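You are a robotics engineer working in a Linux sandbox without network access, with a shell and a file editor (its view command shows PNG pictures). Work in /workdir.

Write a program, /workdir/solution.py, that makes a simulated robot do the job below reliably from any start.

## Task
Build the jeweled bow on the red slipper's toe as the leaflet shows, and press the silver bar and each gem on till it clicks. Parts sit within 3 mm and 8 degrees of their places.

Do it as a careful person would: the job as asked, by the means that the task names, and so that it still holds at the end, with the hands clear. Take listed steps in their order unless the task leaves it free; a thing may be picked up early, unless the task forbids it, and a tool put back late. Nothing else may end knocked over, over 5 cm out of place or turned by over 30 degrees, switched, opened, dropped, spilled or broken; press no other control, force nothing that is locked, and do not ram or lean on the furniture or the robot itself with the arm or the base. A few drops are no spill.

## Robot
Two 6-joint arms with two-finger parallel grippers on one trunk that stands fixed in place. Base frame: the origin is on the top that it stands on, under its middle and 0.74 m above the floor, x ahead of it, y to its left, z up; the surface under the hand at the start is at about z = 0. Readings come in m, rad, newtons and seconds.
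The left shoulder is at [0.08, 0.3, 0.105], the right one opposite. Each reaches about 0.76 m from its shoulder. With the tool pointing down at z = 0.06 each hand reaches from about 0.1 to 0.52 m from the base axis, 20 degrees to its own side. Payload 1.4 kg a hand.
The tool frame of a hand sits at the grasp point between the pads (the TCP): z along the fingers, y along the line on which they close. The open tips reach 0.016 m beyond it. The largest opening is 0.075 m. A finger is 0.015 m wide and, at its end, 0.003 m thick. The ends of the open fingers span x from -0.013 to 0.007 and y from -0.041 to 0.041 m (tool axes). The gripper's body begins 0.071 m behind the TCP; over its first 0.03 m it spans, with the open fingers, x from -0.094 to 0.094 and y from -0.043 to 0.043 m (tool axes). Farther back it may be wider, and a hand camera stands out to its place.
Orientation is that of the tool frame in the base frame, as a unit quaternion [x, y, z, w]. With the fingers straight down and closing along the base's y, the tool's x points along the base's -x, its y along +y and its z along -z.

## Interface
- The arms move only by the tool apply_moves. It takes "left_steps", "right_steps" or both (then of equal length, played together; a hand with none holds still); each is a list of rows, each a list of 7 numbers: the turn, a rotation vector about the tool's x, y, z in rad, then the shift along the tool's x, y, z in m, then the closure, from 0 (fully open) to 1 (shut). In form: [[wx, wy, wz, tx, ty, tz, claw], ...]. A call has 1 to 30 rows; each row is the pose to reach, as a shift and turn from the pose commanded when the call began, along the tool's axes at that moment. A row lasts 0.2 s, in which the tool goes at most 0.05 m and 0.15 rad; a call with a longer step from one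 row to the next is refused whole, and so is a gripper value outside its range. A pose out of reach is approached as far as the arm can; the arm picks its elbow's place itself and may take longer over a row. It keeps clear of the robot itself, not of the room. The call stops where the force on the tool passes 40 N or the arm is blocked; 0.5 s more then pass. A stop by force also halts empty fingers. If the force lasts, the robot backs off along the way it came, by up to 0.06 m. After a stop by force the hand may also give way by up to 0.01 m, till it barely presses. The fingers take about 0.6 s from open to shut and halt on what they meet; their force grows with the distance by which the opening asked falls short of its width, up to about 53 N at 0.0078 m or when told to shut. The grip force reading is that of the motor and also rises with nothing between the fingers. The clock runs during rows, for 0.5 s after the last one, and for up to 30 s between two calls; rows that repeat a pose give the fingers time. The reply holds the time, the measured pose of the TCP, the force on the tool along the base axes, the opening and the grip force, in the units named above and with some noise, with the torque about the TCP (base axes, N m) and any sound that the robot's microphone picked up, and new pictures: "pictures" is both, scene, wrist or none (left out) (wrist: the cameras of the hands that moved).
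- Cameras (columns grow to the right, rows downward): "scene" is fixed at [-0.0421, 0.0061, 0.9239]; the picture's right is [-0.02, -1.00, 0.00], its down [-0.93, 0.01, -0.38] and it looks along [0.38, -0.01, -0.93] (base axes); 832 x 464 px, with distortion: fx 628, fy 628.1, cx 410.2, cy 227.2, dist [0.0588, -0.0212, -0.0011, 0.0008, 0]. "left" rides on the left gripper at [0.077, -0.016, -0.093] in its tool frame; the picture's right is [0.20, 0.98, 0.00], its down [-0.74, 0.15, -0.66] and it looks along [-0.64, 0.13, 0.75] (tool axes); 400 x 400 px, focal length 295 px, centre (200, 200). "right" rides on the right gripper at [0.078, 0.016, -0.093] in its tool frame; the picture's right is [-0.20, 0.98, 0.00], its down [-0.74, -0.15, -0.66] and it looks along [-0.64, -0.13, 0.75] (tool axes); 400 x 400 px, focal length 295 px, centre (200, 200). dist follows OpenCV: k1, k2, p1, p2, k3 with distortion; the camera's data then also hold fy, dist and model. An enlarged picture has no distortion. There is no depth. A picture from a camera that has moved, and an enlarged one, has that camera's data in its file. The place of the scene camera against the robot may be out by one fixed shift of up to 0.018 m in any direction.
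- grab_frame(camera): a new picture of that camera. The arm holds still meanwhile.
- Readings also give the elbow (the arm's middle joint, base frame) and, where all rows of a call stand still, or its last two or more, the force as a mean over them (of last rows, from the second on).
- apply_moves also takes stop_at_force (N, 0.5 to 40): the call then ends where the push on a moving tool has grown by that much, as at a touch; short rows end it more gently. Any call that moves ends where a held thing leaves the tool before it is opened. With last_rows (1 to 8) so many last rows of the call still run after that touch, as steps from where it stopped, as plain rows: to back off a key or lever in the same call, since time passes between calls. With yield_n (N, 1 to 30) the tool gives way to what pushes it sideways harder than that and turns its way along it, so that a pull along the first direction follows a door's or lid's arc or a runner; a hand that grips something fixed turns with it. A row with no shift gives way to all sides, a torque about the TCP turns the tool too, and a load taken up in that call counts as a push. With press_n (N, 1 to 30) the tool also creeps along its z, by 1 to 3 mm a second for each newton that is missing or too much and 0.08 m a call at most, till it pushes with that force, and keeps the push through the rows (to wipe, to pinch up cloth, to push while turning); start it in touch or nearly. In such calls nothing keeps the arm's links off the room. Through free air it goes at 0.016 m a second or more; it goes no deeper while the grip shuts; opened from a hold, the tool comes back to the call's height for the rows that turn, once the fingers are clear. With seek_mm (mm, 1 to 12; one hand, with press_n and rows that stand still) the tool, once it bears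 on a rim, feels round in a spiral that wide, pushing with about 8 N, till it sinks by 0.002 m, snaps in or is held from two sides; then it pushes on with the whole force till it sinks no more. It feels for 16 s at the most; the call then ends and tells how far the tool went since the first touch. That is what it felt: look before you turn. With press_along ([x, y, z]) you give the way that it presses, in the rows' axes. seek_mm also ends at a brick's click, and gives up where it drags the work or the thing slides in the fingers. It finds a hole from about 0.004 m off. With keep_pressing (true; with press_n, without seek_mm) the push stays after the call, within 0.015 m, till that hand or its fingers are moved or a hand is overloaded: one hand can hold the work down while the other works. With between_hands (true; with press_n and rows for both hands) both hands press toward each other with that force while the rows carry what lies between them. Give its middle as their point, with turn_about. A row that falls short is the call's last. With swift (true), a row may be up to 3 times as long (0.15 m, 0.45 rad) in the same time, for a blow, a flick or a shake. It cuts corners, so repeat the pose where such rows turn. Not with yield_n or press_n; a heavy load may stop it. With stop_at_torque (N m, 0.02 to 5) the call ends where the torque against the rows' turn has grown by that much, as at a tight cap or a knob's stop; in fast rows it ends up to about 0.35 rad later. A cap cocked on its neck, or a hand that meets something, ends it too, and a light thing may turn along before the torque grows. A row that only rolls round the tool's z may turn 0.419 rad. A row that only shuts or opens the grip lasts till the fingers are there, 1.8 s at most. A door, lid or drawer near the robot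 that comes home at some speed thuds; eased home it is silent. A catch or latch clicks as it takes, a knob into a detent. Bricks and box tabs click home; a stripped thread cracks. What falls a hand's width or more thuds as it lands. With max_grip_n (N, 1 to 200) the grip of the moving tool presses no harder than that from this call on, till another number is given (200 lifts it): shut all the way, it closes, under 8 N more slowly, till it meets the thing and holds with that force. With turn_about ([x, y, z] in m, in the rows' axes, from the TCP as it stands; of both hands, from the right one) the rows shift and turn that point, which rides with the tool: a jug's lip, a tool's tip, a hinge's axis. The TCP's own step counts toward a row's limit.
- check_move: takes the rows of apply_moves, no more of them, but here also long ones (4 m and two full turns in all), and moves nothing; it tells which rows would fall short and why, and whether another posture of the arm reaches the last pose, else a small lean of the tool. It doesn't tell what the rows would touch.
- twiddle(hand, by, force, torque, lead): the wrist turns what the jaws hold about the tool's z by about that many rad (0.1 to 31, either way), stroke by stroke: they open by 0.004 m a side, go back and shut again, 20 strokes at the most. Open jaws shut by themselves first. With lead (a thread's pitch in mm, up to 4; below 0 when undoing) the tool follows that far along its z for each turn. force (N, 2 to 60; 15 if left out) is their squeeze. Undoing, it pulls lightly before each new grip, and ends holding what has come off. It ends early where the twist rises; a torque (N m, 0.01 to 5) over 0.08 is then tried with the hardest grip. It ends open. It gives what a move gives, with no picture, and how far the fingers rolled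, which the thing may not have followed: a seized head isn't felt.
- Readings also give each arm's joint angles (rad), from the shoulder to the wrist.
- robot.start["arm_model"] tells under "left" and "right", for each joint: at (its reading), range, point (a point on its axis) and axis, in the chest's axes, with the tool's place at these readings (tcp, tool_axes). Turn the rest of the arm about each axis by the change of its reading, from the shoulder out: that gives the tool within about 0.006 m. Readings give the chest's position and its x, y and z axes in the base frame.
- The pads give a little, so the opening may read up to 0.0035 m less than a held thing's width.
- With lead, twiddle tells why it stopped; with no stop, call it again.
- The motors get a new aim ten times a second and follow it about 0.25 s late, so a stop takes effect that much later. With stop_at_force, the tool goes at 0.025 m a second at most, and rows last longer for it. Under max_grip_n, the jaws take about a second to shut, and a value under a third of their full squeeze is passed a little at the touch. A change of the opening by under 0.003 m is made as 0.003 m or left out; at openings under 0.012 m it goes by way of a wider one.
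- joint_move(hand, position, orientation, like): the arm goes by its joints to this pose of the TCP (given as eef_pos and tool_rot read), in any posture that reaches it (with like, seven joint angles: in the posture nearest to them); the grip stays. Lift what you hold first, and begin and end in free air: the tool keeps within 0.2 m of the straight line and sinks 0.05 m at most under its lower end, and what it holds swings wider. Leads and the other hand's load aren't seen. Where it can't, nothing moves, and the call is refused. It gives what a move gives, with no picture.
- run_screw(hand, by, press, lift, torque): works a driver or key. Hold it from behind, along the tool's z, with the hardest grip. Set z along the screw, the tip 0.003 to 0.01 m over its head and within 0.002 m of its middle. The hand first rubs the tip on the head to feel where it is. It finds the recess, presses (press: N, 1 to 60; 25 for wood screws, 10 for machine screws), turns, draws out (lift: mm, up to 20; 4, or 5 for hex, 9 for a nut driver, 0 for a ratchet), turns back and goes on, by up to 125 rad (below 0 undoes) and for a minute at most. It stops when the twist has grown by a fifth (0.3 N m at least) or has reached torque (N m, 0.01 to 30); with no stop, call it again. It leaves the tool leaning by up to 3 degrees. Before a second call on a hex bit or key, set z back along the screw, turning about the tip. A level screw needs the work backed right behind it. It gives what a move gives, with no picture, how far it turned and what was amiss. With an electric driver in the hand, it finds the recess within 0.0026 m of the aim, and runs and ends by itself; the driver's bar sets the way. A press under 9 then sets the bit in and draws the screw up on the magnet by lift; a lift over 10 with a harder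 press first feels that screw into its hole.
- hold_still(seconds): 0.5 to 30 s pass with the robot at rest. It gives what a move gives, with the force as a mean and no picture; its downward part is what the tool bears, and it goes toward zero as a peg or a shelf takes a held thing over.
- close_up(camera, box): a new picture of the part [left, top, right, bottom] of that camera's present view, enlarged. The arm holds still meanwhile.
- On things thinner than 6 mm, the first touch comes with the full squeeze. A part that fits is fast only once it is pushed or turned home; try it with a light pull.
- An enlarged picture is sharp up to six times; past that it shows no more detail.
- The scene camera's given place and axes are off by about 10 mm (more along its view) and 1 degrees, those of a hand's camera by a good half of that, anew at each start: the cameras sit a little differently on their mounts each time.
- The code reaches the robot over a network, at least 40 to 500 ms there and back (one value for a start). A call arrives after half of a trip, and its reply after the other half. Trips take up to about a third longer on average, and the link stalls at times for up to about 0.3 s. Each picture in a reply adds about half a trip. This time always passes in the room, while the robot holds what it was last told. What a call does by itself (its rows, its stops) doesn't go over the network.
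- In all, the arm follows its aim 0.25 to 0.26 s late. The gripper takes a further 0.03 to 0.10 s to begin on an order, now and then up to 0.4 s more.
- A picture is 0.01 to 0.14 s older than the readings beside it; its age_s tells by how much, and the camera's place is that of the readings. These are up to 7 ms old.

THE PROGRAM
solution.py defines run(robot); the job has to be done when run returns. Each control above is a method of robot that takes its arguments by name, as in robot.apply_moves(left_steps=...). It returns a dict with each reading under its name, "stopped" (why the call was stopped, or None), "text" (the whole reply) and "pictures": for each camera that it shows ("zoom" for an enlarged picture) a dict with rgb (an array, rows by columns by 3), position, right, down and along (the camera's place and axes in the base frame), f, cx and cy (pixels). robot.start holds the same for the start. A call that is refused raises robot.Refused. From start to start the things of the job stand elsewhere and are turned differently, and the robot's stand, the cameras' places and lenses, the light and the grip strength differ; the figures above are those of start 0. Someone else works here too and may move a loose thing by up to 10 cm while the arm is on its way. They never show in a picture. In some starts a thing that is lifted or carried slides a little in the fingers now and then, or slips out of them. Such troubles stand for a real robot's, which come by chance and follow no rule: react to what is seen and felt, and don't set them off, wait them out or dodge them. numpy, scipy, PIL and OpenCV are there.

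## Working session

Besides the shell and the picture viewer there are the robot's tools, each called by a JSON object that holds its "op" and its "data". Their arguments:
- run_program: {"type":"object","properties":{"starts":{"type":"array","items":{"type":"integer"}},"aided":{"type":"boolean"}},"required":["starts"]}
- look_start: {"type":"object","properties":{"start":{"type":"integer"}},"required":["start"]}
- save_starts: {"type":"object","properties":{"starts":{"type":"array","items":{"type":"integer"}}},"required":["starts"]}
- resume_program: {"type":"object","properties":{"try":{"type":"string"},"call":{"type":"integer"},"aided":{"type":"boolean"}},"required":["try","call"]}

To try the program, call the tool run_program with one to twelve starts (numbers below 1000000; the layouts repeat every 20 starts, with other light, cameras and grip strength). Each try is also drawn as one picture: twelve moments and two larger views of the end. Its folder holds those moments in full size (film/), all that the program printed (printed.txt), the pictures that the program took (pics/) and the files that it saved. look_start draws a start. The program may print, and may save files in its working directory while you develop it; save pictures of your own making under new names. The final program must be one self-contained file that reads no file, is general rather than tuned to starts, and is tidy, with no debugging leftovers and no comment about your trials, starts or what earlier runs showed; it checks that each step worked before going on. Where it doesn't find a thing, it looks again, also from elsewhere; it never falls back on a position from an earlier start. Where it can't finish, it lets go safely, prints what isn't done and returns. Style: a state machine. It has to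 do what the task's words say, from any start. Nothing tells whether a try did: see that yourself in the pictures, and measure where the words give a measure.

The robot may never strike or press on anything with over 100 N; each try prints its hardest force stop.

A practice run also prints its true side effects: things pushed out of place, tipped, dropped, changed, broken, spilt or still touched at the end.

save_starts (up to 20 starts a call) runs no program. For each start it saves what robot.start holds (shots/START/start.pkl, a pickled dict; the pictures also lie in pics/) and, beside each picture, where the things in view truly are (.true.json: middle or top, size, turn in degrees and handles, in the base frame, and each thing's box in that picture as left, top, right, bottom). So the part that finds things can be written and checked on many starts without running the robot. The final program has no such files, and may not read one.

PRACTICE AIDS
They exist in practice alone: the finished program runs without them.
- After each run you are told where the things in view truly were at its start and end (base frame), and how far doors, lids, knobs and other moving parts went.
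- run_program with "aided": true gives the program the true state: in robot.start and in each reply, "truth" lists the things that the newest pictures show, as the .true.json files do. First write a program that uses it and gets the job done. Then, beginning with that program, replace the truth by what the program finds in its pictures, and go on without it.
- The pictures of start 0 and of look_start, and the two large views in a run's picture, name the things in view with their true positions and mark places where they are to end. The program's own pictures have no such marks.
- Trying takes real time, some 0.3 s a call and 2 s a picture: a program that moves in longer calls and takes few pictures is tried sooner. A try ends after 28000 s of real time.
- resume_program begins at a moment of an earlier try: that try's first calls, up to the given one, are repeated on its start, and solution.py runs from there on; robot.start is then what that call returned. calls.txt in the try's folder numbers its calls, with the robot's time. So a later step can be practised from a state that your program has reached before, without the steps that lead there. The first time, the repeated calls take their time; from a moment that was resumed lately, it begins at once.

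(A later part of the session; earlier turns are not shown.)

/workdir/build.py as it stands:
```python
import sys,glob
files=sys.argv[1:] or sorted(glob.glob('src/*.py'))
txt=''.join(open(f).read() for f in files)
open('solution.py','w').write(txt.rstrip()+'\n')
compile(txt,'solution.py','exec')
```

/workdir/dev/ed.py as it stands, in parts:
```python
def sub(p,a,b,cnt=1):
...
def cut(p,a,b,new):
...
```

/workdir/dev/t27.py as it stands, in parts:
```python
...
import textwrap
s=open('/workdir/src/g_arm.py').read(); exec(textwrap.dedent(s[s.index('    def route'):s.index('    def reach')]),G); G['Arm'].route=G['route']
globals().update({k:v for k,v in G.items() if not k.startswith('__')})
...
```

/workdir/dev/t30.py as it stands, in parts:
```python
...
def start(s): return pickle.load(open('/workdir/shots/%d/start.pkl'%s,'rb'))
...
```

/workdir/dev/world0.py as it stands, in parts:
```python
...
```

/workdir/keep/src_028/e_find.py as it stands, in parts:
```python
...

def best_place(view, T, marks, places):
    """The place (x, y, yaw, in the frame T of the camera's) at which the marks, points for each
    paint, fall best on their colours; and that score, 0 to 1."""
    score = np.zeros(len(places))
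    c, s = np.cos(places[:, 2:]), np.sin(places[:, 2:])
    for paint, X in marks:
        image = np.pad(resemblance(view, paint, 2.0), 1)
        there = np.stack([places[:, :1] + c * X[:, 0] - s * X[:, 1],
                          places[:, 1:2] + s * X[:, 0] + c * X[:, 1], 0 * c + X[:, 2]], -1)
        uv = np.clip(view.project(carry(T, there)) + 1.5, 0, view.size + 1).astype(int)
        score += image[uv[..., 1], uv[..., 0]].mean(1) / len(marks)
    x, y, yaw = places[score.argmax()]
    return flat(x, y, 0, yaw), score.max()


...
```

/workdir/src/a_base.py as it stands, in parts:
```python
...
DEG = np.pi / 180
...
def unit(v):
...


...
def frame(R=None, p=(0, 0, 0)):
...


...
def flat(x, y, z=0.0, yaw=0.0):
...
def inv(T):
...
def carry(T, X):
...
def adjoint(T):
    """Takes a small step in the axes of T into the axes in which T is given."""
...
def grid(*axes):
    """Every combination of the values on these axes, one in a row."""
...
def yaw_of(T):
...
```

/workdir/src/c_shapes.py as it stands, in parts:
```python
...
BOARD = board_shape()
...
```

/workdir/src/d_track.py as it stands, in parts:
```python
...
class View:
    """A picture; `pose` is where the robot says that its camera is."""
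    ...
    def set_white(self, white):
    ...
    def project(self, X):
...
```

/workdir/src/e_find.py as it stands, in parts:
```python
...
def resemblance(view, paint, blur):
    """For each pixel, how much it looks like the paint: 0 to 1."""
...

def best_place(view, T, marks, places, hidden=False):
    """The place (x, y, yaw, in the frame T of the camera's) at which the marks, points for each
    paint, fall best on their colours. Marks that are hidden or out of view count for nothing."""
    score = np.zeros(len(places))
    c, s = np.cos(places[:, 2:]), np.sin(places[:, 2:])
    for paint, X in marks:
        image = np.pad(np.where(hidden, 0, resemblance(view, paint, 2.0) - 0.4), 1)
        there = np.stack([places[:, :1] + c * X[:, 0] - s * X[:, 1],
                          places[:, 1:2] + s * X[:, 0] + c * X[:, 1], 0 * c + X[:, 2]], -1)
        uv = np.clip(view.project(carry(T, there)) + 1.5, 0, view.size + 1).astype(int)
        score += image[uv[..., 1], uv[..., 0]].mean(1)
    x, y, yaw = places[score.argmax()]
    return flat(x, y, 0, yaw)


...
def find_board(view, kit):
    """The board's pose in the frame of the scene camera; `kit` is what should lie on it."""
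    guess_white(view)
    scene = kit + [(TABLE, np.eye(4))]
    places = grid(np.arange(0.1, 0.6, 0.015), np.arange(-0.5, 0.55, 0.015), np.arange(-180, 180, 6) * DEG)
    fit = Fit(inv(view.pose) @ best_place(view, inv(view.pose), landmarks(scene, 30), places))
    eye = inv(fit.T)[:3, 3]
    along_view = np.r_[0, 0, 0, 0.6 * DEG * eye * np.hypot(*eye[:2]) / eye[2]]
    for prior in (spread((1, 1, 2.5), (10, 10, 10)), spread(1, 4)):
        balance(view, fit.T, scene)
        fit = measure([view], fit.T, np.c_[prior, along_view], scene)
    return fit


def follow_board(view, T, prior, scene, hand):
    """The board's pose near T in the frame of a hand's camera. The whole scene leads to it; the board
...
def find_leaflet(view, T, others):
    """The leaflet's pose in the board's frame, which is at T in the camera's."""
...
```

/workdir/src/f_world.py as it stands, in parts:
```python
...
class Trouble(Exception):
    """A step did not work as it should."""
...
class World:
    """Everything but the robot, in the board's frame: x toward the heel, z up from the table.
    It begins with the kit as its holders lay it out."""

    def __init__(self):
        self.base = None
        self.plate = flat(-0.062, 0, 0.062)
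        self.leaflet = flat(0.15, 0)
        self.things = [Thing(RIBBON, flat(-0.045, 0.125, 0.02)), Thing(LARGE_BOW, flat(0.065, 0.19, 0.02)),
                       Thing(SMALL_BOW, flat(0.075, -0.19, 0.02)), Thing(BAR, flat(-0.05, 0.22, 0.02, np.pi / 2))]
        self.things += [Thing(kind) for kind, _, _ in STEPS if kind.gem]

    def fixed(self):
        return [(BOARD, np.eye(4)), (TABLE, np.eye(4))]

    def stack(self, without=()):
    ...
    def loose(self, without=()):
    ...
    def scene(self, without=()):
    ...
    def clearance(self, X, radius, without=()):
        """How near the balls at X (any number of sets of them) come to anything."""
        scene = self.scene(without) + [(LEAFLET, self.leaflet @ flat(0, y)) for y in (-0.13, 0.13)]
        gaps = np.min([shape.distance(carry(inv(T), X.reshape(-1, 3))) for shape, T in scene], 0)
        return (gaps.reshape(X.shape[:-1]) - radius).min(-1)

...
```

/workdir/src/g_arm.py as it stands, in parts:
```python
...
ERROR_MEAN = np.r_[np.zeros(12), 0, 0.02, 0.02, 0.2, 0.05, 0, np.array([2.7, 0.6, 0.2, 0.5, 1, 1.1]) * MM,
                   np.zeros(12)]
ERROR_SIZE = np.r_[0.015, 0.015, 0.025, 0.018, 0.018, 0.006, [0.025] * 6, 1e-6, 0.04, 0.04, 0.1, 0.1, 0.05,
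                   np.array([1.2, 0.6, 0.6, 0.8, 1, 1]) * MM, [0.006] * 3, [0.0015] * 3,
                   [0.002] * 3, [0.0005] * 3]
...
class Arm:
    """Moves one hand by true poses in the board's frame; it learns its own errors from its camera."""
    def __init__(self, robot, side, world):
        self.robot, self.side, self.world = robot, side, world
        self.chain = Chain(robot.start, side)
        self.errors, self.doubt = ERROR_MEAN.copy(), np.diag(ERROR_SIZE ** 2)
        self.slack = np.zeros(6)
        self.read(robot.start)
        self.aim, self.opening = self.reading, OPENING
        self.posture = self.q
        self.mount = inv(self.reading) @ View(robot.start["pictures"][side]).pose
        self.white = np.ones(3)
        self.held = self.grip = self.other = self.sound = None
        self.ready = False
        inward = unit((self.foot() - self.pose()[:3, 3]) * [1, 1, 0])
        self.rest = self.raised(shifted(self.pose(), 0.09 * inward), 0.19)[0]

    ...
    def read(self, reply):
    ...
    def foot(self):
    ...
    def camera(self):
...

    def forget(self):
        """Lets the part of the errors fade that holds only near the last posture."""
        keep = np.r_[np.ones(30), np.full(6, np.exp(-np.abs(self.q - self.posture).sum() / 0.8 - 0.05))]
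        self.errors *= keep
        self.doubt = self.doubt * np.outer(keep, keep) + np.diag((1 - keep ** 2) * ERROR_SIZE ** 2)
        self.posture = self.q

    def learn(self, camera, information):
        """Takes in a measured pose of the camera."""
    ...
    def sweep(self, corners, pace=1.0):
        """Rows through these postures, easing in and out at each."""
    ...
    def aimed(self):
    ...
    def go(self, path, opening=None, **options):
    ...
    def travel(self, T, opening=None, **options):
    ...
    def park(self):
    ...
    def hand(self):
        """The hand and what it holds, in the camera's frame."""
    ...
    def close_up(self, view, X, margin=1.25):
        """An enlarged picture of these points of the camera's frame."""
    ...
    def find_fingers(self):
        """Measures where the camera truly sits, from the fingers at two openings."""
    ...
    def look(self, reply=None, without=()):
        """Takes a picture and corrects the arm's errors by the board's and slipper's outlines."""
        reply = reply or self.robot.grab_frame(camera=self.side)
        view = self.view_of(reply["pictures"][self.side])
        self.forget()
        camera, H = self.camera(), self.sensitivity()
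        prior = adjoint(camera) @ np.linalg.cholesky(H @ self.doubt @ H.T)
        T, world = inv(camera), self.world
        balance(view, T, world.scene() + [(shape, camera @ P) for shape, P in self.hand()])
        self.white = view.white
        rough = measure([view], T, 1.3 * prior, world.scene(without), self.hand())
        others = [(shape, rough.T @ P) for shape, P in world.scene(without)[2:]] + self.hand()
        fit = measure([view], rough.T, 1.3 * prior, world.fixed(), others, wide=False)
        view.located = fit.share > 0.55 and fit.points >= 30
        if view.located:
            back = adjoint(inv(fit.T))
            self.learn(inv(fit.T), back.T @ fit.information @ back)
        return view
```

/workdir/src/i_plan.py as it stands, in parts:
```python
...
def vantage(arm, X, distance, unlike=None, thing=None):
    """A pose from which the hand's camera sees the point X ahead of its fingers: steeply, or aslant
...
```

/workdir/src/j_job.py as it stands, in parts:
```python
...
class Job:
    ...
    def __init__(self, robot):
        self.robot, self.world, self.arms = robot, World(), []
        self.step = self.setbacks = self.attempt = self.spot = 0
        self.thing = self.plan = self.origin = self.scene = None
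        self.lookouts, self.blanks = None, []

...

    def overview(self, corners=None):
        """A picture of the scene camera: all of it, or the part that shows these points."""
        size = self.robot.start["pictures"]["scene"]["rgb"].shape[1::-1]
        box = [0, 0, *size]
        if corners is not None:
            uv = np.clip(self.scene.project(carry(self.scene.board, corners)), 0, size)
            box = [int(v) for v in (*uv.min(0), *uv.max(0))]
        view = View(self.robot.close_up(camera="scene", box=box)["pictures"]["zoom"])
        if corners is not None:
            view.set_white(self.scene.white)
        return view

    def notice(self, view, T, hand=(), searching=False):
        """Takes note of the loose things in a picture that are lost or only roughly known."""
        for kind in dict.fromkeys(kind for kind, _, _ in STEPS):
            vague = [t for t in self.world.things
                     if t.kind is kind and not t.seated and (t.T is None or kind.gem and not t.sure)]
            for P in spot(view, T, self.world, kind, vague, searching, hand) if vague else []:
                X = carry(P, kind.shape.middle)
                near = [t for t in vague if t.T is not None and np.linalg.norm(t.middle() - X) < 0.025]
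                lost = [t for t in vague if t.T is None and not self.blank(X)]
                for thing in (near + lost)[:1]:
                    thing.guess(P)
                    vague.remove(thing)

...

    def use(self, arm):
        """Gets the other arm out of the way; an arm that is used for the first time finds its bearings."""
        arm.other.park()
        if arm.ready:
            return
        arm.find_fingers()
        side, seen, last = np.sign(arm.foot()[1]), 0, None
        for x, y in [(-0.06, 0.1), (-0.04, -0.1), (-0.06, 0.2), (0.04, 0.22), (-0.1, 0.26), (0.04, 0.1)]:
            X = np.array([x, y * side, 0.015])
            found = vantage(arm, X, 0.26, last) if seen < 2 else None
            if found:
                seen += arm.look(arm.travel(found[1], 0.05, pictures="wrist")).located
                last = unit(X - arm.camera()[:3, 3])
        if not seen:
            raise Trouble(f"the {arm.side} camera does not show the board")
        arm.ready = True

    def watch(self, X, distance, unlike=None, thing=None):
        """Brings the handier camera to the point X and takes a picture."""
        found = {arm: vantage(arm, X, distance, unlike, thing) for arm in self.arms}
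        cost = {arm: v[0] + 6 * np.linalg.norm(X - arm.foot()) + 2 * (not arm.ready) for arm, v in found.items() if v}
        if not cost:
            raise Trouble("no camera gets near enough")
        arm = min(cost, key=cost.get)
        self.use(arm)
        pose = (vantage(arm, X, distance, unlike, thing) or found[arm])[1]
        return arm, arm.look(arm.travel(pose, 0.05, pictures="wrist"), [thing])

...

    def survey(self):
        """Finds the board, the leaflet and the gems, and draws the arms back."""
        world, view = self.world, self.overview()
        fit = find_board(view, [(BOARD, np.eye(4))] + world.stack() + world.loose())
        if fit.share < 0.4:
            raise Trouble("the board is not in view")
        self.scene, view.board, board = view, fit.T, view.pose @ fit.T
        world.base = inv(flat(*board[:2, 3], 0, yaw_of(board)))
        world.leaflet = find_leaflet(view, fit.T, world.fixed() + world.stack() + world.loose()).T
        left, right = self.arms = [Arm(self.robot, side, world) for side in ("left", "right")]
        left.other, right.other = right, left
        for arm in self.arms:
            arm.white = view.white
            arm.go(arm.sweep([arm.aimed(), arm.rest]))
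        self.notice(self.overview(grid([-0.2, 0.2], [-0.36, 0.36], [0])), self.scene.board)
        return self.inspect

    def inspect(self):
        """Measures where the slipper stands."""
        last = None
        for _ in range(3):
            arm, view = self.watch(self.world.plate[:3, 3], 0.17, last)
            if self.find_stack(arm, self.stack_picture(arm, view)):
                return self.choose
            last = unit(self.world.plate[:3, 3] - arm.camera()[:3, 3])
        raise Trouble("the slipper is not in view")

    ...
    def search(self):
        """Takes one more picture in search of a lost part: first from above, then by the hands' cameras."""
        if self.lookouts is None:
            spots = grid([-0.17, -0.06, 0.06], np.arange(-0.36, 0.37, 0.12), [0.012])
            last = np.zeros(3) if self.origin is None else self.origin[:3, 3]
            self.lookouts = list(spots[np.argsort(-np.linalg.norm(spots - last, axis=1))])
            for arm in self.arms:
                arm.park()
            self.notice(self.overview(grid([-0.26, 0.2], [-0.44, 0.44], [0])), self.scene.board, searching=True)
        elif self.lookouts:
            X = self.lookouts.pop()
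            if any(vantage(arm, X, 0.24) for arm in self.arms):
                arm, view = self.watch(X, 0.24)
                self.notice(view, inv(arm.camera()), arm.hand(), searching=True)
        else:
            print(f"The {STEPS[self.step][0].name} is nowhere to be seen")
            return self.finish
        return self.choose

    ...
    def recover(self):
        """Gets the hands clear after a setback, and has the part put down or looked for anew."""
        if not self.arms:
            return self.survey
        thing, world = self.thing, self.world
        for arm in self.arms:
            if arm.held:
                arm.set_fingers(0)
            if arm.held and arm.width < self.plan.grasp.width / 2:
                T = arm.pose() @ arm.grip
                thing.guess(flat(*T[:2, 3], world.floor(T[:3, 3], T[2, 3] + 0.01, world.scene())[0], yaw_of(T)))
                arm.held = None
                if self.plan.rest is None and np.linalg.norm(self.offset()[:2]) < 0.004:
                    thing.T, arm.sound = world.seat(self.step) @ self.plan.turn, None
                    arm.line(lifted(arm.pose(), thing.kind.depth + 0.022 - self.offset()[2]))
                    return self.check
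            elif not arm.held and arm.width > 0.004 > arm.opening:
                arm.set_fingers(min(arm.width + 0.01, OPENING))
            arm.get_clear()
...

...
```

```bash
cd /workdir && cat > /tmp/e.py <<'EOF'
exec(open('/workdir/dev/ed.py').read())
# finder: plain colour score again
sub('src/e_find.py','def best_place(view, T, marks, places, hidden=False):','def best_place(view, T, marks, places):')
sub('src/e_find.py','fall best on their colours. Marks that are hidden or out of view count for nothing."""','fall best on their colours."""')
sub('src/e_find.py','image = np.pad(np.where(hidden, 0, resemblance(view, paint, 2.0) - 0.4), 1)','image = np.pad(resemblance(view, paint, 2.0), 1)')
sub('src/e_find.py','''    """The board's pose in the frame of the scene camera; `kit` is what should lie on it."""''',
 '''    """The board's pose in the frame of the scene camera; `kit` is what should lie on it. The colours
    tell least about its distance, the less the flatter the view."""''')
# world
sub('src/f_world.py','''    It begins with the kit as its holders lay it out."""

    def __init__(self):
        self.base = None
''','''    It begins with the kit as its holders lay it out. `base` is where the robot stands, and `doubt`
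    how far off that may be."""

    def __init__(self):
        self.base, self.doubt = np.eye(4), 0.0
''')
sub('src/f_world.py','for y in (-0.13, 0.13)]','for y in (-0.18, 0.18)]')
# arm
sub('src/g_arm.py','''        self.errors, self.doubt = ERROR_MEAN.copy(), np.diag(ERROR_SIZE ** 2)
        self.slack''','''        self.unlearn()
        self.slack''')
sub('src/g_arm.py','''    def forget(self):''','''    def unlearn(self):
        self.errors, self.doubt = ERROR_MEAN.copy(), np.diag(ERROR_SIZE ** 2)
        self.doubt[[3, 4], [3, 4]] += self.world.doubt ** 2

    def forget(self):''')
sub('src/g_arm.py','ERROR_SIZE = np.r_[0.015, 0.015, 0.025, 0.018, 0.018, 0.006,','ERROR_SIZE = np.r_[0.015, 0.015, 0.025, 0.015, 0.015, 0.006,')
cut('src/g_arm.py','        T, world = inv(camera), self.world\n        balance',None,'''        fit = follow_board(view, inv(camera), 1.3 * prior, self.world.scene(without), self.hand())
        view.located = fit.share > (0.6 if self.ready else 0.7) and fit.points >= 30
        if view.located:
            back, self.white = adjoint(inv(fit.T)), view.white
            self.learn(inv(fit.T), back.T @ fit.information @ back)
        return view
''')
# job
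sub('src/j_job.py','''        self.robot, self.world, self.arms = robot, World(), []
''','''        self.robot, self.world = robot, World()
        left, right = self.arms = [Arm(robot, side, self.world) for side in ("left", "right")]
        left.other, right.other = right, left
        self.scene = View(robot.start["pictures"]["scene"])
''')
sub('src/j_job.py','self.thing = self.plan = self.origin = self.scene = None','self.thing = self.plan = self.origin = self.board = None')
cut('src/j_job.py','    def overview(self','    def notice(','''    def overview(self, T, xs, ys):
        """A picture of the scene camera that shows this part of the level frame T of the camera's."""
        uv = np.clip(self.scene.project(carry(T, grid(xs, ys, [0]))), 0, self.scene.size)
        box = [int(v) for v in (*uv.min(0), *uv.max(0))]
        view = View(self.robot.close_up(camera="scene", box=box)["pictures"]["zoom"])
        view.set_white(self.scene.white)
        return view

''')
cut('src/j_job.py','    def use(self, arm):','    def watch(','''    def use(self, arm):
        """Gets the other arm out of the way, and this one ready."""
        arm.other.park()
        if not arm.ready:
            self.orient(arm)

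    def orient(self, arm):
        """Has an arm find its bearings by two looks at the board that agree."""
        arm.find_fingers()
        world, side, seen, last = self.world, np.sign(arm.foot()[1]), 0, None
        for x, y in [(-0.06, 0.1), (-0.04, -0.1), (-0.06, 0.2), (0.04, 0.22), (-0.1, 0.26), (0.04, 0.1)]:
            if not seen:
                arm.unlearn()
            X = np.array([x, y * side, 0.015])
            found = vantage(arm, X, 0.26, last) if seen < 2 else None
            if found:
                seen = seen + 1 if arm.look(arm.travel(found[1], 0.05, pictures="wrist")).located else 0
                last = unit(X - arm.camera()[:3, 3])
        if not seen:
            raise Trouble(f"the {arm.side} camera does not show the board")
        if not arm.other.ready:
            world.base, world.doubt = world.base @ frame(None, arm.errors[3:6]), 0.01
            arm.errors[3:6] = 0
        arm.ready = True

''')
cut('src/j_job.py','    def survey(self):','    def inspect(','''    def survey(self):
        """Draws the arms back and finds the board, the leaflet and the gems."""
        world, view = self.world, self.overview(inv(self.scene.pose), [0.05, 0.4, 0.75], [-0.65, 0, 0.65])
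        fit = find_board(view, [(BOARD, np.eye(4))] + world.stack() + world.loose())
        for arm in self.arms:
            arm.go(arm.sweep([arm.aimed(), arm.rest]))
            arm.white = self.scene.white = view.white
        if fit.share < 0.55:
            raise Trouble("the board is not in view")
        self.board, board = fit.T, view.pose @ fit.T
        world.base, world.doubt = inv(flat(*board[:2, 3], 0, yaw_of(board))), np.linalg.norm(fit.T[:3, 3]) * DEG
        world.leaflet = find_leaflet(view, fit.T, world.fixed() + world.stack() + world.loose()).T
        self.notice(self.overview(self.board, [-0.2, 0.2], [-0.36, 0.36]), self.board)
        return self.inspect

''')
sub('src/j_job.py','self.notice(self.overview(grid([-0.26, 0.2], [-0.44, 0.44], [0])), self.scene.board, searching=True)','self.notice(self.overview(self.board, [-0.26, 0.2], [-0.44, 0.44]), self.board, searching=True)')
sub('src/j_job.py','''        if not self.arms:
            return self.survey
''','''        if self.board is None:
            return self.survey
''')
EOF
python3 /tmp/e.py; sed -n 120,200p dev/hook.py; cat src/i_plan.py
```

```text
    g.__name__=name
    setattr(Job,name,g)
for _n in 'survey inspect choose search locate think approach pick set_down bring align insert lower press examine retry release check tamp advance recover finish'.split():
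    if hasattr(Job,_n): _wrap_state(_n)
def run(robot):
    J=JOB[0]=Job(Spy(robot)); t0=time.time(); pickle.dump(dict(robot.start),open('start.pkl','wb'))
    try: J.run()
    finally:
        for t in J.world.things: say(t.kind.name,t.seated,None if t.T is None else t.middle()*1e3)
        say('END step',J.step,'calls',NCALL[0],'pics',NPIC[0],'t',NOW[0],'cpu %.0f'%time.process_time(),'real %.0f'%(time.time()-t0)); save()

# ---------------------------------------------------------------- choosing grasps and places

DOWN = np.diag([-1.0, 1.0, -1.0])


def pointing(yaw, lean=0.0, swing=0.0):
    """The tool turned from straight down; a lean above 0 lowers the side without the camera."""
    return rot(UP * yaw) @ DOWN @ rot([0, lean, 0]) @ rot([swing, 0, 0])


class Grasp:
    """The tool's pose in a thing's frame, the thing's width there, the gap to each open finger,
    how much is against this grasp, and whether the thing can be seated with it."""

    def __init__(self, R, tip, width, gap, cost, seats):
        self.T = frame(R, np.array(tip) * MM - R[:, 2] * TIP)
        self.width, self.opening, self.cost, self.seats = width * MM, (width + 2 * gap) * MM, cost, seats


def from_above(x, yaws, width, low, leans, cost=0.0, y=0.0, seats=True):
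    """Grasps by two opposite sides, with the fingertips `low` above the underside."""
    return [Grasp(pointing(yaw * DEG, lean * DEG), (x, y, low + 4.5 * np.sin(abs(lean) * DEG)), width, gap,
                  cost + min((lean / 12) ** 2, 20 if seats else 3) + (gap < 5), seats)
            for yaw, lean, gap in grid(yaws, leans, [5, 3])]


def gem_grasps(kind):
    yaws = np.arange(0, 360, 90) if kind is RED_GEM else np.arange(15, 360, 30)
    width = 2 * kind.shape.high[0] / MM * (1 if kind is RED_GEM else 0.966)
    found = from_above(0, yaws, width, 4.8, [0, -10, 10, -20, 20, -30, 30])
    for yaw, lean, aside in grid(yaws, [0, -15, 15], [-2.5, 2.5]):
        x, y, _ = rot(UP * yaw * DEG) @ [aside, 0, 0]
        found += from_above(x, [yaw], width, 4.8, [lean], 1.5, y)[:1]
    for yaw, lean, deep, height in grid(yaws, np.arange(40, 321, 10), [3.5, 2.2], [5, 7.5]):
        R = pointing(yaw * DEG, lean * DEG)
        found.append(Grasp(R, UP * height + R[:, 2] * deep, width, 4, 0.5 * (deep < 3) + (height > 5), False))
    for yaw, turn in grid(np.arange(0, 360, 15), [90, -90]):
        R = rot(UP * yaw * DEG) @ rot([turn * DEG, 0, 0])
        found.append(Grasp(R, UP * 6.25 + R[:, 2] * 3.5, 12.5, 3, 2, False))
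    return found


def rescue_grasps(kind, width):
    """Grasps for a flat part that lies awkwardly: aslant by its edges, or by its two faces."""
    shape, leans, thickness = kind.shape, [0, -15, 15, -30, 30, -45, 45, -60], kind.shape.high[2] / MM
    places = {RIBBON: [(4, 0, 0, width), (-28, 19.3, -28, 20), (-28, -19.3, 28, 20)],
              BAR: [(0, y, 90, width) for y in (0, -28, 28)]}.get(kind, [(0, 0, 90, width)])
    found = [grasp for x, y, yaw, across in places
             for grasp in from_above(x, [yaw, yaw + 180], across, 0, leans, 5 + abs(y) / 15, y, False)]
    for yaw in np.arange(0, 360, 20) * DEG:
        way, tips = rot(UP * yaw)[:, 0], grid(np.arange(-48, 49, 8), np.arange(-56, 57, 8), [4.8])
        inside = lambda back, aside: shape.distance((tips - back * way + aside * np.cross(UP, way)) * MM) < MM / 100
        for x, y, _ in tips[inside(0, 0) & inside(6, 3) & inside(6, -3) & ~inside(13, 0)]:
            found += [Grasp(np.c_[np.cross(side, way), side, way], (x, y, thickness / 2), thickness, 6,
                            6 + np.hypot(x, y) / 15, False) for side in (UP, -UP)]
    X = edge_points(shape, 0.004)
    return [grasp for grasp in found if all(part.distance(carry(inv(grasp.T @ P), X)).min() > 0
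                                            for part, P in hand_parts(grasp.width + 0.002))]


@lru_cache(None)
def grasps(kind):
    if kind.gem:
        return gem_grasps(kind)
    if kind is RIBBON:
        return from_above(5, [0], 34, 0.8, [0, -10, 10, -20]) + rescue_grasps(kind, 34)
    width, low = {LARGE_BOW: (26, 0.8), SMALL_BOW: (24, 0.8), BAR: (20, 1.7)}[kind]
    return (from_above(0, [90, -90], width, low, [0, -10, 10, -20, 20])
            + from_above(0, [90, -90], width, 2.3, [0, -10, 10, -30, 30], cost=4) + rescue_grasps(kind, width))


def hand_gaps(arm, poses, openings, without):
    """How near the hand alone comes to anything at each pose."""
    finger = np.broadcast_to(FINGER_POINTS, (len(poses),) + FINGER_POINTS.shape).copy()
    finger[..., 1] += np.reshape(openings, (-1, 1)) / 2
    body = np.vstack([PALM_POINTS, carry(arm.mount, [0, 0, -0.012])])
    X = np.concatenate([finger, finger * [1, -1, 1], np.broadcast_to(body, (len(poses),) + body.shape)], 1)
    radius = np.r_[FINGER_MARGIN, FINGER_MARGIN, [0.008] * len(PALM_POINTS), 0.025]
    return arm.world.clearance(X @ poses[:, :3, :3].transpose(0, 2, 1) + poses[:, None, :3, 3], radius, without)


def backed(poses, distance):
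    """Poses drawn back by the steepest way that runs along the fingers' pads."""
    across = poses[..., :3, 1]
    return shifted(poses, distance * unit(UP - across[..., 2:] * across))


def strain(arm, poses, rise):
    """What it costs the arm to be at these poses and above them; inf if it cannot. A stretched arm is unsteady."""
    q = arm.joints(poses)
    room = np.minimum(arm.room(q), arm.room(arm.joints(backed(poses, rise))))
    return np.where(room > 0.035, 12 * np.maximum(0.16 - room, 0) + (np.maximum(0.8 - q[:, 2], 0) / 0.1) ** 2, np.inf)


def reachable(arm, T, opening, rise, without):
    """Whether the whole arm is free, or at most grazes something, at T and on the way up from there."""
    path = [arm.joints(backed(T, h)) for h in (0, rise / 2, rise)]
    return min(arm.room(q) for q in path) > 0.02 and arm.clearance(path, opening, without).min() > -0.002


def picks(arm, thing):
    """The grasps by which the arm can take the thing where it lies, with their costs."""
    options = [g for g in grasps(thing.kind) if (thing.T @ g.T)[2, 2] < -np.cos(47 * DEG)]
    if not options:
        return []
    poses = thing.T @ np.array([g.T for g in options])
    cost = strain(arm, poses, HOVER) + [g.cost for g in options] + 4 * poses[:, 2, 1] ** 2
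    for side, T in thing.tried:
        alike = (np.linalg.norm(poses[:, :3, 3] - T[:3, 3], axis=1) < 0.01) & (side == arm.side)
        cost += 3 * alike * (np.sum(poses[:, :3, :3] * T[:3, :3], (1, 2)) > 2.9)
    keep = np.flatnonzero(np.isfinite(cost))
    if not len(keep):
        return []
    poses, openings = poses[keep], [options[k].opening for k in keep]
    low, high = (hand_gaps(arm, backed(poses, h), openings, [thing]) for h in (0, 0.004))
    cost = cost[keep] + np.maximum(0.004 - high, 0) / 0.001 + (low < 0.0004) * (12 - low / 0.0001)
    return [(c, options[k]) for c, k, gap in zip(cost, keep, np.minimum(low, high)) if gap > -0.002]


def seatings(arm, kind, grasp, seat, thing):
    """The cost of seating a thing so grasped, and the turn in which it is best seated."""
    turns = kind.symmetries
    if turns.shape[0] > 4:
        turns = np.concatenate([turns, turns @ flat(0, 0, 0, np.pi / len(turns))])
    poses = seat @ turns @ grasp.T
    cost = strain(arm, poses, kind.depth + 0.015) + (6 if kind.turns > 4 else 2) * kind.gem * poses[:, 1, 1] ** 2
    for k in np.flatnonzero(np.isfinite(cost)):
        q = arm.bearing(arm.joints(poses[k]), inv(grasp.T)[:3, 3], -max(kind.pushes, default=0) * UP)
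        gaps = hand_gaps(arm, lifted(poses[[k, k]], [0, 0.002]), [grasp.width, grasp.width + 0.006], [thing])
        cost[k] += 20 * max(-arm.room(q), 0) + (np.inf if gaps.min() < 0 else max(0.0038 - gaps[1], 0) / 0.0005)
    for k in np.argsort(cost)[:6]:
        if np.isfinite(cost[k]) and reachable(arm, poses[k], grasp.width + 0.008, kind.depth + 0.015, [thing]):
            return cost[k], turns[k]
    return np.inf, None


class Plan:
    """Which arm takes a thing how, and the turn in which it is seated or else the pose in which it
    is set down for another grasp."""

    def __init__(self, cost, arm, grasp, turn=None, rest=None):
        self.cost, self.arm, self.grasp, self.turn, self.rest = cost, arm, grasp, turn, rest


def free_spots(world, arm, thing):
    """Level places on the pad, board or table with room around them, away from the robot's body."""
    size = 0.017 if thing.kind.gem else np.abs(thing.shape.points[:, :2]).max() * 0.8
    spots = grid(np.arange(-0.17, 0.11, 0.02), np.arange(-0.375, 0.3, 0.02), [0])
    spots[:, 2] = world.floor(spots)
    rim = spots[:, None] + np.c_[COMPASS[::3], np.zeros(12)] * size
    level = np.ptp(np.c_[world.floor(rim.reshape(-1, 3)).reshape(rim.shape[:2]), spots[:, 2]], axis=1) < 0.001
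    others = world.stack() + world.loose([thing]) + [(HOLDERS, np.eye(4))]
    room = np.min([shape.distance(carry(inv(T), spots + UP * 0.008)) for shape, T in others]
                  + [np.hypot(*(spots - X).T[:2]) - 0.085 for X in (world.base[:3, 3], arm.foot(), arm.other.foot())], 0)
    good = level & (room > min(size + 0.025, 0.064))
    return spots[good], room[good]


def work_left(kind, tilt):
    """What it is likely to cost to go on with a thing that is let go at this tilt."""
    if not kind.gem:
        return np.where(tilt < 55 * DEG, 3 * (tilt > 3 * DEG) + tilt / (8 * DEG), np.inf)
    return np.interp(tilt / DEG, [0, 5, 20, 32, 40, 68, 80, 95, 115, 150, 180],
                     [0, 0, 2, 8, 40, 40, 21, 20, 26, 38, 40])


def set_downs(arm, thing, options, spot, inward):
    """Plans to set the thing down on this spot, the more upright the better. A gem that stays on its
    side is to turn its face `inward`."""
    swings = [0] if thing.kind.gem else [0, -45, 45]
    turns = np.array([frame(pointing(*a)) for a in grid(np.arange(0, 360, 15), np.arange(-40, 36, 5), swings) * DEG])
    for price, grasp in options[:None if thing.kind.gem else 40]:
        poses = turns @ inv(grasp.T)
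        total = price + work_left(thing.kind, np.arccos(np.clip(poses[:, 2, 2], -1, 1)))
        total += 1.5 * (np.hypot(*poses[:, :2, 2].T) - poses[:, :3, 2] @ inward) * (poses[:, 2, 2] < 0.55)
        lowest = (poses[:, 2, :3] @ (thing.shape.points - thing.shape.middle).T).min(1)
        poses[:, :3, 3] = spot + np.outer(0.001 - lowest, UP) - poses[:, :3, :3] @ thing.shape.middle
        total += strain(arm, poses @ grasp.T, HOVER) + 3 * (1 + turns[:, 2, 2]) - 100 * lowest
        yield from (Plan(total[i], arm, grasp, rest=poses[i]) for i in np.argsort(total)[:24] if np.isfinite(total[i]))


def first_free(plans, thing):
    """The cheapest of these plans to set a thing down in which the arm meets nothing, or None."""
    plans = sorted(plans, key=lambda plan: plan.cost)
    for first in range(0, len(plans), 200):
        some = plans[first:first + 200]
        poses = np.array([plan.rest @ plan.grasp.T for plan in some])
        for plan, T, gap in zip(some, poses, hand_gaps(some[0].arm, poses, [p.grasp.opening for p in some], [thing])):
            arm, grasp = plan.arm, plan.grasp
            if (gap > 0.0005 and reachable(arm, T, grasp.opening, HOVER, [thing])
                    and (arm.held or reachable(arm, thing.T @ grasp.T, grasp.opening, HOVER, [thing]))):
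                return plan


def plan_shift(world, thing, options, finishers):
    """A plan to set the thing down where, and as upright as, it is easier to take for seating, or None."""
    spots, room = free_spots(world, finishers[0], thing)
    reach = {arm: np.linalg.norm((spots - arm.foot())[:, :2], axis=1) for arm in [*options, *finishers]}
    unhandy = np.min([((reach[arm] - 0.29) / 0.07) ** 2 for arm in finishers], 0)
    unhandy += 2 * (spots[:, 2] < 0.014) + 40 * np.maximum(0.09 - room, 0)
    for ranks in (slice(0, 7, 3), slice(10, 130, 20)):
        plans = []
        for arm in options:
            far = reach[arm]
            cost = unhandy + (np.maximum(far - 0.38, 0) / 0.03) ** 2 + (np.maximum(0.22 - far, 0) / 0.02) ** 2
            for k in np.argsort(cost)[ranks]:
                inward = unit((min(finishers, key=lambda a: reach[a][k]).foot() - spots[k]) * [1, 1, 0])
                plans += set_downs(arm, thing, [(price + cost[k], g) for price, g in options[arm]], spots[k], inward)
        plan = first_free(plans, thing)
        if plan:
            return plan


def plan_move(world, arms, thing, seat):
    """Plans to take the thing and seat it, or else to shift it."""
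    kind, best = thing.kind, None
    options = {arm: sorted(((cost + (not arm.ready), grasp) for cost, grasp in picks(arm, thing)),
                           key=lambda item: item[0]) for arm in arms}
    for arm in arms:
        for cost, grasp in options[arm]:
            if grasp.seats and thing.level and cost < (best.cost if best else 9):
                more, turn = seatings(arm, kind, grasp, seat, thing)
                if (cost + more < (best.cost if best else 9)
                        and reachable(arm, thing.T @ grasp.T, grasp.opening, HOVER, [thing])):
                    best = Plan(cost + more, arm, grasp, turn)
    if best:
        return best
    plain = [g for g in grasps(kind) if g.seats and g.cost < 5][::2][:14]
    finishers = [arm for arm in arms if any(np.isfinite(seatings(arm, kind, g, seat, thing)[0]) for g in plain)]
    if not finishers:
        raise Trouble(f"no hand reaches the seat of the {kind.name}")
    best = plan_shift(world, thing, options, finishers)
    if not best:
        raise Trouble(f"no hand can take the {kind.name} where it lies")
    return best


def vantage(arm, X, distance, unlike=None, thing=None):
    """A pose from which the hand's camera sees the point X ahead of its fingers: steeply, or aslant
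    if a thing lies there in the open; from another side than the direction `unlike`. Returns it with its
    cost, or None."""
    angles = grid(np.arange(0, 360, 20), np.arange(-50, 31, 10), [-20, 0, 20]) * DEG
    R = np.array([pointing(*a) for a in angles])
    ray = arm.mount[:3, :3] @ unit([0, -0.33, 1])
    poses = np.array([frame(r, X - r @ (arm.mount[:3, 3] + ray * distance)) for r in R])
    sight, q = R @ ray, arm.joints(poses)
    slant = np.arccos(np.clip(-sight[:, 2], -1, 1))
    best_slant, leeway = (0, 0.5) if not thing else (0, 0.1) if arm.world.in_slipper(thing) else (0.62, 0.15)
    cost = (strain(arm, poses, 0) + ((slant - best_slant) / leeway) ** 2 + (angles[:, 2] != 0)
            + 0.5 * np.nan_to_num(np.abs(q - arm.q).sum(1)))
    if thing and not thing.kind.gem:
        cost += 25 * np.maximum(0.55 - np.abs(sight @ thing.T[:3, 2]), 0)
    if unlike is not None:
        cost += 25 * np.maximum(0.85 - np.arccos(np.clip(sight @ unlike, -1, 1)), 0)
    halo, best = X + np.c_[COMPASS[::4] * 0.008, np.full(9, -0.003)], (np.inf, None)
    for k in np.argsort(cost)[:150]:
        if cost[k] >= best[0]:
            break
        if thing:
            T = inv(poses[k] @ arm.mount)
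            C = np.vstack([carry(T, halo), carry(T, X) + np.c_[COMPASS[::4], np.zeros(9)] * 0.013])
            depth, paint = cast([(shape, T @ P) for shape, P in arm.world.scene([thing])], unit(C))
            cost[k] += 1.5 * np.sum(depth[:9] < np.linalg.norm(C[:9], axis=1))
            cost[k] += 2 * np.isin(paint[9:], [PAINT[thing.kind.paint], PAINT["other"]]).sum()
        if cost[k] < best[0] and arm.clearance([q[k]], max(arm.width, 0.05))[0] > 0.014:
            best = cost[k], poses[k]
    return best if np.isfinite(best[0]) else None


def tamping(arm, thing, seat):
    """A pose in which the shut fingertips rest on the middle of a thing in its seat, and the point of
    the tool that touches it."""
    top = carry(seat, [0, 0, thing.shape.high[2] if thing.kind.gem else 0.0055])
    angles = grid(np.arange(0, 360, 15), [0, -8, 8, -16, 16]) * DEG
    tips = np.c_[-np.sign(angles[:, 1]) * 0.0045, 0 * angles[:, 1], 0 * angles[:, 1] + TIP]
    poses = np.array([frame(pointing(*a), top - pointing(*a) @ tip) for a, tip in zip(angles, tips)])
    cost = strain(arm, poses, 0.02) + 30 * np.abs(angles[:, 1]) + np.nan_to_num(np.abs(arm.joints(poses) - arm.q).sum(1))
    cost += np.maximum(0.004 - hand_gaps(arm, lifted(poses, 0.002), np.zeros(len(poses)), [thing]), 0) / 0.0005
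    for k in np.argsort(cost)[:12]:
        if np.isfinite(cost[k]) and reachable(arm, lifted(poses[k], 0.002), 0, 0.02, [thing]):
            return poses[k], tips[k]
    raise Trouble(f"the fingertips do not reach the {thing.kind.name}")
```

```bash
cd /workdir && cat dev/t28.py | head -20; (OMP_NUM_THREADS=1 python3 dev/t28.py runs/028_start402 60 > /tmp/o1.txt 2>&1; head -30 /tmp/rp/trace.txt | cut -c1-170; tail -3 /tmp/o1.txt) & OMP_NUM_THREADS=1 python3 dev/t8.py 4 8 13 15 2>&1 | cut -c1-150 | tail -50; wait
```

```text
import sys; sys.path.insert(0,'/workdir/dev')
from replay import *
G=load(); J=replay(sys.argv[1],int(sys.argv[2]),G); print('step',J.step,G['NCALL'])
SURVEY step 0 #0 t 0
   noticed red gem [47.23 76.63 17.6 ]
   noticed green gem [ -49.14 -264.69   17.6 ]
   noticed blue gem [-129.54 -223.81    8.67]
INSPECT step 0 #4 t 6
   travel #7 l to [-109.39  100.81  164.61] off [-4.13  1.79  0.37 -0.19  0.38 -0.07] F [ 0.8 -0.1  0.9] w 50.0 
   look o001 left 0.98 246 moved [-26.61 -15.92   1.21   2.33   0.83  -3.12] 
   travel #9 l to [ -44.19 -102.39  172.48] off [-1.69  2.76 -1.87 -0.21  0.54  0.91] F [-1.6  2.4 -1.5] w 50.0 
   look o002 left 0.94 226 moved [ 3.02  0.33  2.55  0.28 -0.36 -0.31] 
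   travel #10 l to [-73.35 -35.07 126.61] off [-0.51 -0.88  2.25 -0.44  0.38  0.03] F [ 1.  -0.2  1. ] w 50.0 
   look o003 left 0.99 245 moved [ 1.36 -0.75  0.1  -0.21  0.02  0.01] 
   stack o004 0.96 239 plate [-61.91  -0.46   0.14]
THINK step 0 #11 t 24
   plan left cost 1.4 tool x [-1.  0.  0.] z [ 0.  0. -1.] open 44 seat x [-1. -0.  0.] 0.2s
APPROACH step 0 #11 t 24
   travel #12 l to [-40.  125.   66.8] off [ 1.65  0.74  3.18  0.74 -0.45 -0.66] F [-0.6  0.3  1.5] w 44.0 
   look o005 left 0.95 210 moved [-1.09 -1.24  0.47 -0.11  0.13  0.01] 
   thing o006 ribbon 0.85 177 moved [-0.5   0.45 -0.05  0.02  0.02  0.16] at [-65.5  125.39  22.46] tilt 0 yaw 0
PICK step 0 #14 t 31
   settle #15 l to [-40.49 125.46  48.75] off [ 0.1  -0.41  0.59 -0.02  0.    0.07] F [0.9 0.5 0.1] w 44.0 
   settle #16 l to [-40.49 125.46  36.75] off [ 0.41  0.05  0.09  0.1  -0.11  0.07] F [-1.3  0.   0.4] w 44.0 
   line #18 l to [-40.49 125.46  66.75] off [-1.45 -0.36 -6.2  -0.02  0.88  0.05] F [ 0.1 -0.5 -1.8] w 32.8 
BRING step 0 #18 t 41
   travel #19 l to [-56.54  -0.45 122.89] off [-0.14  1.48 -2.38 -0.04 -0.3  -0.09] F [-3.6  1.3 -1.9] w 32.8 
ALIGN step 0 #19 t 45
   settle #20 l to [-56.54  -0.45 107.89] off [-0.62  0.34 -0.88  0.36  0.17  0.09] F [-0.1  0.6 -0.7] w 32.8 
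   look o007 left 0.97 235 moved [ 0.13 -0.12  0.23  0.12 -0.13 -0.05] 
   held o008 0.85 172 moved [ 0.18  0.    0.04  0.84 -0.05  0.6 ] at [ 5.61  0.   16.91]
INSERT step 0 #21 t 48
   settle #22 l to [-56.34  -0.64 102.92] off [ 0.63 -0.26  0.21 -0.11 -0.36  0.  ] F [ 0.1 -0.2  1.2] w 32.8 
step 2 [61]
/workdir/dev/t8.py:34: RuntimeWarning: invalid value encountered in arccos
  out+=' | %s c%.1f lean%.0f %.1fs'%(p.arm.side[0],p.cost,np.arccos(-T[2,2])/DEG,time.time()-t)
layout 4 [0.36, 0.31]
  ribbon     ( -65  125 t  0) vL- | l c1.4 lean0 0.2s
  large bow  (  65  190 t  0) vL- | l c2.0 lean0 0.2s
  small bow  (  75 -190 t  0) vLR | l c2.0 lean0 0.3s
  silver bar ( -50  220 t  0) vL- | l c0.2 lean0 0.2s
  red gem    ( 136 -164 t180) vLR | l c27.4 lean40 0.6s ->(-30 -175 t105) | l c3.0 lean40 0.7s ->(-30 -175 t15) | l c0.0 leannan 0.1s
  green gem  (-129 -180 t  0) vLR | l c2.4 lean10 0.5s
  green gem  (   3 -274 t  0) vLR | l c0.0 lean0 0.8s
  blue gem   (  61 -266 t  0) vLR | l c0.0 lean0 0.4s
  blue gem   (  44   80 t  0) vL- | l c0.0 lean0 0.7s
layout 8 [0.26, 0.31]
  ribbon     ( -65  125 t  0) vL- | l c3.0 lean10 0.2s
  large bow  (  65  190 t  0) vL- | l c2.3 lean0 0.2s
  small bow  (  75 -190 t  0) vLR | l c2.3 lean0 0.2s
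  silver bar ( -50  220 t  0) vL- | l c0.5 lean0 0.1s
  red gem    ( 147 -189 t180) vLR | l c26.4 lean40 0.5s ->(-30 -155 t105) | l c7.6 lean30 0.5s ->(-30 -155 t25) | l c0.6 leannan 0.2s
  green gem  (  12 -270 t  0) vLR | l c0.5 lean0 0.9s
  green gem  ( -97 -225 t  0) vLR | l c0.6 leannan 0.9s
  blue gem   ( -80  -75 t  0) vLR | l c0.3 lean0 0.7s
  blue gem   (  29  -67 t  0) vL- | l c0.5 lean0 0.8s
layout 13 [0.36, 0.21]
  ribbon     ( -65  125 t  0) vL- | l c1.4 lean0 0.1s
  large bow  (  65  190 t  0) vL- | l c2.0 lean0 0.2s
  small bow  (  75 -190 t  0) vLR | l c3.0 lean10 0.1s
  silver bar ( -50  220 t  0) vL- | l c0.2 lean0 0.1s
  red gem    (  -9 -179 t  0) vLR | l c0.0 lean0 0.2s
  green gem  (  29 -235 t  0) vLR | l c0.0 lean0 0.4s
  green gem  (  42 -339 t  0) vLR | l c6.2 lean30 0.4s
  blue gem   (-135 -271 t  0) vLR | l c0.0 lean0 0.5s
  blue gem   ( 151  -87 t143) vLR | r c38.8 lean37 1.0s ->(-70 -195 t140) | r c24.2 lean40 2.4s ->(-70 -195 t100) | l c3.5 lean40 1.2s ->(-70 -155 t15
layout 15 [0.31, 0.31]
  ribbon     ( -65  125 t  0) vL- | l c1.4 lean0 0.1s
  large bow  (  65  190 t  0) vL- | l c2.0 lean0 0.1s
  small bow  (  75 -190 t  0) vLR | l c2.0 lean0 0.2s
  silver bar ( -50  220 t  0) vL- | l c0.2 lean0 0.1s
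  red gem    ( 148  -59 t180) vLR | l c58.1 lean20 0.4s ->(-30 -135 t125) | l c7.6 lean30 0.5s ->(-30 -135 t25) | l c0.0 leannan 0.1s
  green gem  (-109 -132 t 23) vLR | l c0.0 lean23 0.5s
  green gem  ( -99  -91 t 23) vLR | l c0.0 lean23 0.6s
  blue gem   ( -73 -203 t  0) vLR | l c0.0 lean0 0.8s
  blue gem   ( 141  171 t180) vL- | l c25.3 lean40 0.9s ->(-70 -215 t105) | l c3.1 lean40 1.1s ->(-70 -235 t15) | l c0.0 leannan 0.5s
```

```bash
cd /workdir && cat dev/t8.py | head -40; sed -i 's/(-0.18, 0.18)/(-0.13, 0.13)/' src/f_world.py; OMP_NUM_THREADS=1 python3 dev/t8.py 13 15 2>&1 | grep -- '->' | cut -c1-190; sed -i 's/(-0.13, 0.13)/(-0.18, 0.18)/' src/f_world.py; grep -n '0.18' src/f_world.py
```

```text
# offline planner test
exec(open('/workdir/dev/world0.py').read())
import time
class R0:
    def __init__(s,st): s.start=st
def make(s):
    st=load_start(s); w=World(); b=BOARDS[s]; w.base=inv(flat(b[0],b[1]))
    tr=truth(s); lf=[t for t in tr if 'leaflet' in t['name']]
    if lf: lf=lf[0]; w.leaflet=flat(lf['centre'][0]-b[0],lf['centre'][1]-b[1],0,(lf['yaw']+90)*DEG)@flat(-.0965,0)
    L,R=Arm(R0(st),'left',w),Arm(R0(st),'right',w); L.other,R.other=R,L
    w.things=w.things[:4]
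    for a in (L,R):
        a.q=a.rest; a.ready=True
    for t in tr:
        if 'gem' in t['name']:
            kind=RED_GEM if 'square' in t['name'] else GREEN_GEM if max(t['size'])>.0135 else BLUE_GEM
            p=np.array(t['centre'])-[b[0],b[1],0]
            g=Thing(kind,frame(rot(UP*t['yaw']*DEG)@rot([t['tilt']*DEG,0,0]))); g.T=shifted(g.T,p-g.middle()); rest_on_floor(w,g); w.things.append(g)
    return w,L,R
if __name__=='__main__':
  np.set_printoptions(precision=2)
  for s in map(int,sys.argv[1:]):
    w,L,R=make(s); print('layout',s,BOARDS[s])
    for k,(kind,_,_) in enumerate(STEPS):
        left=[t for t in w.things if t.kind is kind and not t.seated]
        if not left: print('  missing',kind.name); continue
        th=left[0]; out='  %-10s (%4.0f %4.0f t%3.0f)'%(kind.name,*th.middle()[:2]*1e3,tilt_of(th.T)/DEG)
        v=[vantage(a,th.middle(),.17,None,th) for a in (L,R)]; out+=' v'+''.join('-' if x is None else 'LR'[i] for i,x in enumerate(v))
        for n in range(5):
            t=time.time()
            try: p=plan_move(w,[L,R],th,w.seat(k))
            except Trouble as e: out+=' !! %s'%e; break
            T=th.T@p.grasp.T
            out+=' | %s c%.1f lean%.0f %.1fs'%(p.arm.side[0],p.cost,np.arccos(-T[2,2])/DEG,time.time()-t)
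            if p.rest is None: break
            th.T=p.rest; tl=tilt_of(th.T)/DEG; out+=' ->(%.0f %.0f t%.0f)'%(*th.middle()[:2]*1e3,tl)
            new=0 if tl<36 else 90 if tl<140 else 180
            if kind.gem and tl>.1:
                ax=unit(np.cross(UP,th.T[:3,2])); m=th.middle(); th.T=frame(rot(ax*(new-tl)*DEG)@th.T[:3,:3]); th.T=shifted(th.T,m-th.middle()); th.T=shifted(th.T,UP*(w.floor(m)[0]-carry(th.T,th.shape.points)[:,2].min()))
        print(out); th.T=w.seat(k)@(p.turn if p.turn is not None else np.eye(4)); th.seated=True
  blue gem   ( 151  -87 t143) vLR | r c38.8 lean37 1.0s ->(-70 -195 t140) | r c24.2 lean40 2.4s ->(-70 -195 t100) | l c3.5 lean40 1.1s ->(-70 -155 t15) | l c0.0 leannan 0.5s
  red gem    ( 148  -59 t180) vLR | l c58.1 lean20 0.4s ->(-30 -135 t125) | l c7.6 lean30 0.5s ->(-30 -135 t25) | l c0.0 leannan 0.1s
  blue gem   ( 141  171 t180) vL- | l c25.3 lean40 0.9s ->(-70 -215 t105) | l c3.1 lean40 1.0s ->(-70 -235 t15) | l c0.0 leannan 0.5s
88:        scene = self.scene(without) + [(LEAFLET, self.leaflet @ flat(0, y)) for y in (-0.18, 0.18)]
```

```bash
cd /workdir && python3 build.py src/*.py dev/hook.py; grep -n "Setback" runs/028_start416/printed.txt; grep -n -B12 -A6 '!!' runs/028_start416/trace.txt | cut -c1-175 | head -90
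```

```text
1:Setback: the left arm has no free way
2:Setback: the blue gem does not go into its seat
159-     push #105 [-0.68 -0.88 -2.04 -0.3   0.27 -0.04] F [ 0.6  0.8 17.3] w 15.0  snap
160-     push #106 [ 0.13 -0.03 -1.14  0.03 -0.05 -0.23] F [ 1.  -0.2  1.9] w 15.0  
161-RELEASE step 4 #106 t 250
162-   line #108 l to [-62.11  -0.61 130.96] off [-0.95  0.27 -2.61  0.05  0.19 -0.03] F [-1.7  0.6 -1.9] w 23.8 
163-LOCATE step 5 #108 t 252
164-   travel #109 l to [-112.67 -262.4    82.62] off [ 2.02  4.51 -0.91  0.79 -0.48 -0.14] F [-0.7  4.3 -1. ] w 49.6 
165-   look o035 left 0.94 235 moved [ 0.16  0.33 -0.42  0.08 -0.17 -0.22] 
166-   gem_pose green gem 1 mid [-111.92 -255.34   17.85] tilt 0 az 0 miss 0.31 lead 0.43
167-   thing o036 green gem 0.90 173 moved [-0.09  0.05  0.01  0.01 -0.02  0.38] at [-112.01 -255.29   17.86] tilt 0 yaw 25
168-THINK step 5 #110 t 256
169-   plan left cost 1.0 tool x [0.76 0.65 0.  ] z [ 0.  0. -1.] open 24 seat x [ 0.01 -1.    0.  ] 2.1s
170-APPROACH step 5 #110 t 256
171:  !! Trouble('the left arm has no free way')
172-RECOVER step 5 #110 t 256
173-LOCATE step 5 #110 t 256
174-   travel #111 l to [-112.5  -261.76   82.88] off [ 0.22  3.15 -1.6   0.71 -0.53 -0.11] F [-0.3  3.6 -1.1] w 49.6 
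175-   look o037 left 0.94 236 moved [ 0.07  0.1  -0.05  0.03 -0.03 -0.01] 
176-   gem_pose green gem 1 mid [-111.89 -255.29   17.85] tilt 0 az 0 miss 0.27 lead 0.44
177-   thing o038 green gem 0.90 172 moved [-0.09  0.08  0.    0.01 -0.03 -2.05] at [-111.98 -255.21   17.85] tilt 0 yaw 25
--
361-ALIGN step 8 #235 t 533
362-   settle #236 l to [-60.03 -42.64 111.05] off [ 2.34 -5.47  0.93 -1.85 -0.47 -0.41] F [ 1.2 -0.1  0.2] w 11.2 
363-   look o085 left 1.00 250 moved [-0.33 -0.3  -0.01 -0.    0.09 -0.08] 
364-   held o086 0.67 113 moved [ 0.4   0.19 -0.56  3.67  0.48 24.76] at [ 4.91 -0.54 15.02]
365-   held o087 0.67 116 moved [ 1.03  0.05 -0.74  5.15  4.06 24.94] at [ 5.55 -0.69 14.84]
366-   stack o088 0.85 174 plate [-61.11  -2.93   1.78]
367-INSERT step 8 #238 t 536
368-   settle #239 l to [-59.89 -42.6  105.61] off [ 0.78 -1.83  1.87 -0.54 -0.19  0.16] F [ 1.4 -1.4  3.6] w 11.2 
369-   settle #240 l to [-59.89 -42.6  105.61] off [ 0.76 -1.95  1.77 -0.45 -0.29 -0.15] F [0.3 0.4 4.3] w 11.2 
370-   feel #241 [ 0.99 -1.42  3.39 -0.61 -0.28  0.16] F [-2.7 -2.5 12.6]
371-RETRY step 8 #241 t 545
372-   line #242 l to [-58.9  -44.02 115.64] off [-1.15  0.9  -8.03  0.38  0.41 -0.02] F [-2.3  1.2 -1.9] w 11.2 
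373:  !! Trouble('the blue gem does not go into its seat')
374-RECOVER step 8 #242 t 547
375-   line #244 l to [-60.44 -42.82 137.7 ] off [-2.71  1.95 -5.18  0.47  0.77  0.1 ] F [-2.2  1.5 -2.7] w 11.2 
376-SET_DOWN step 8 #244 t 550
377-   travel #245 l to [ -27.58 -195.59   61.51] off [-4.3   8.96 -6.79  1.26  1.35 -0.08] F [-1.8  3.2 -0.4] w 11.2 
378-   look o089 left 0.98 246 moved [-0.13  0.17 -0.48  0.03  0.04 -0.  ] 
379-   held o090 0.72 107 moved [-1.37  0.19 -0.43 -0.64 -5.11  1.3 ] at [ 3.55 -0.36 14.59]
```

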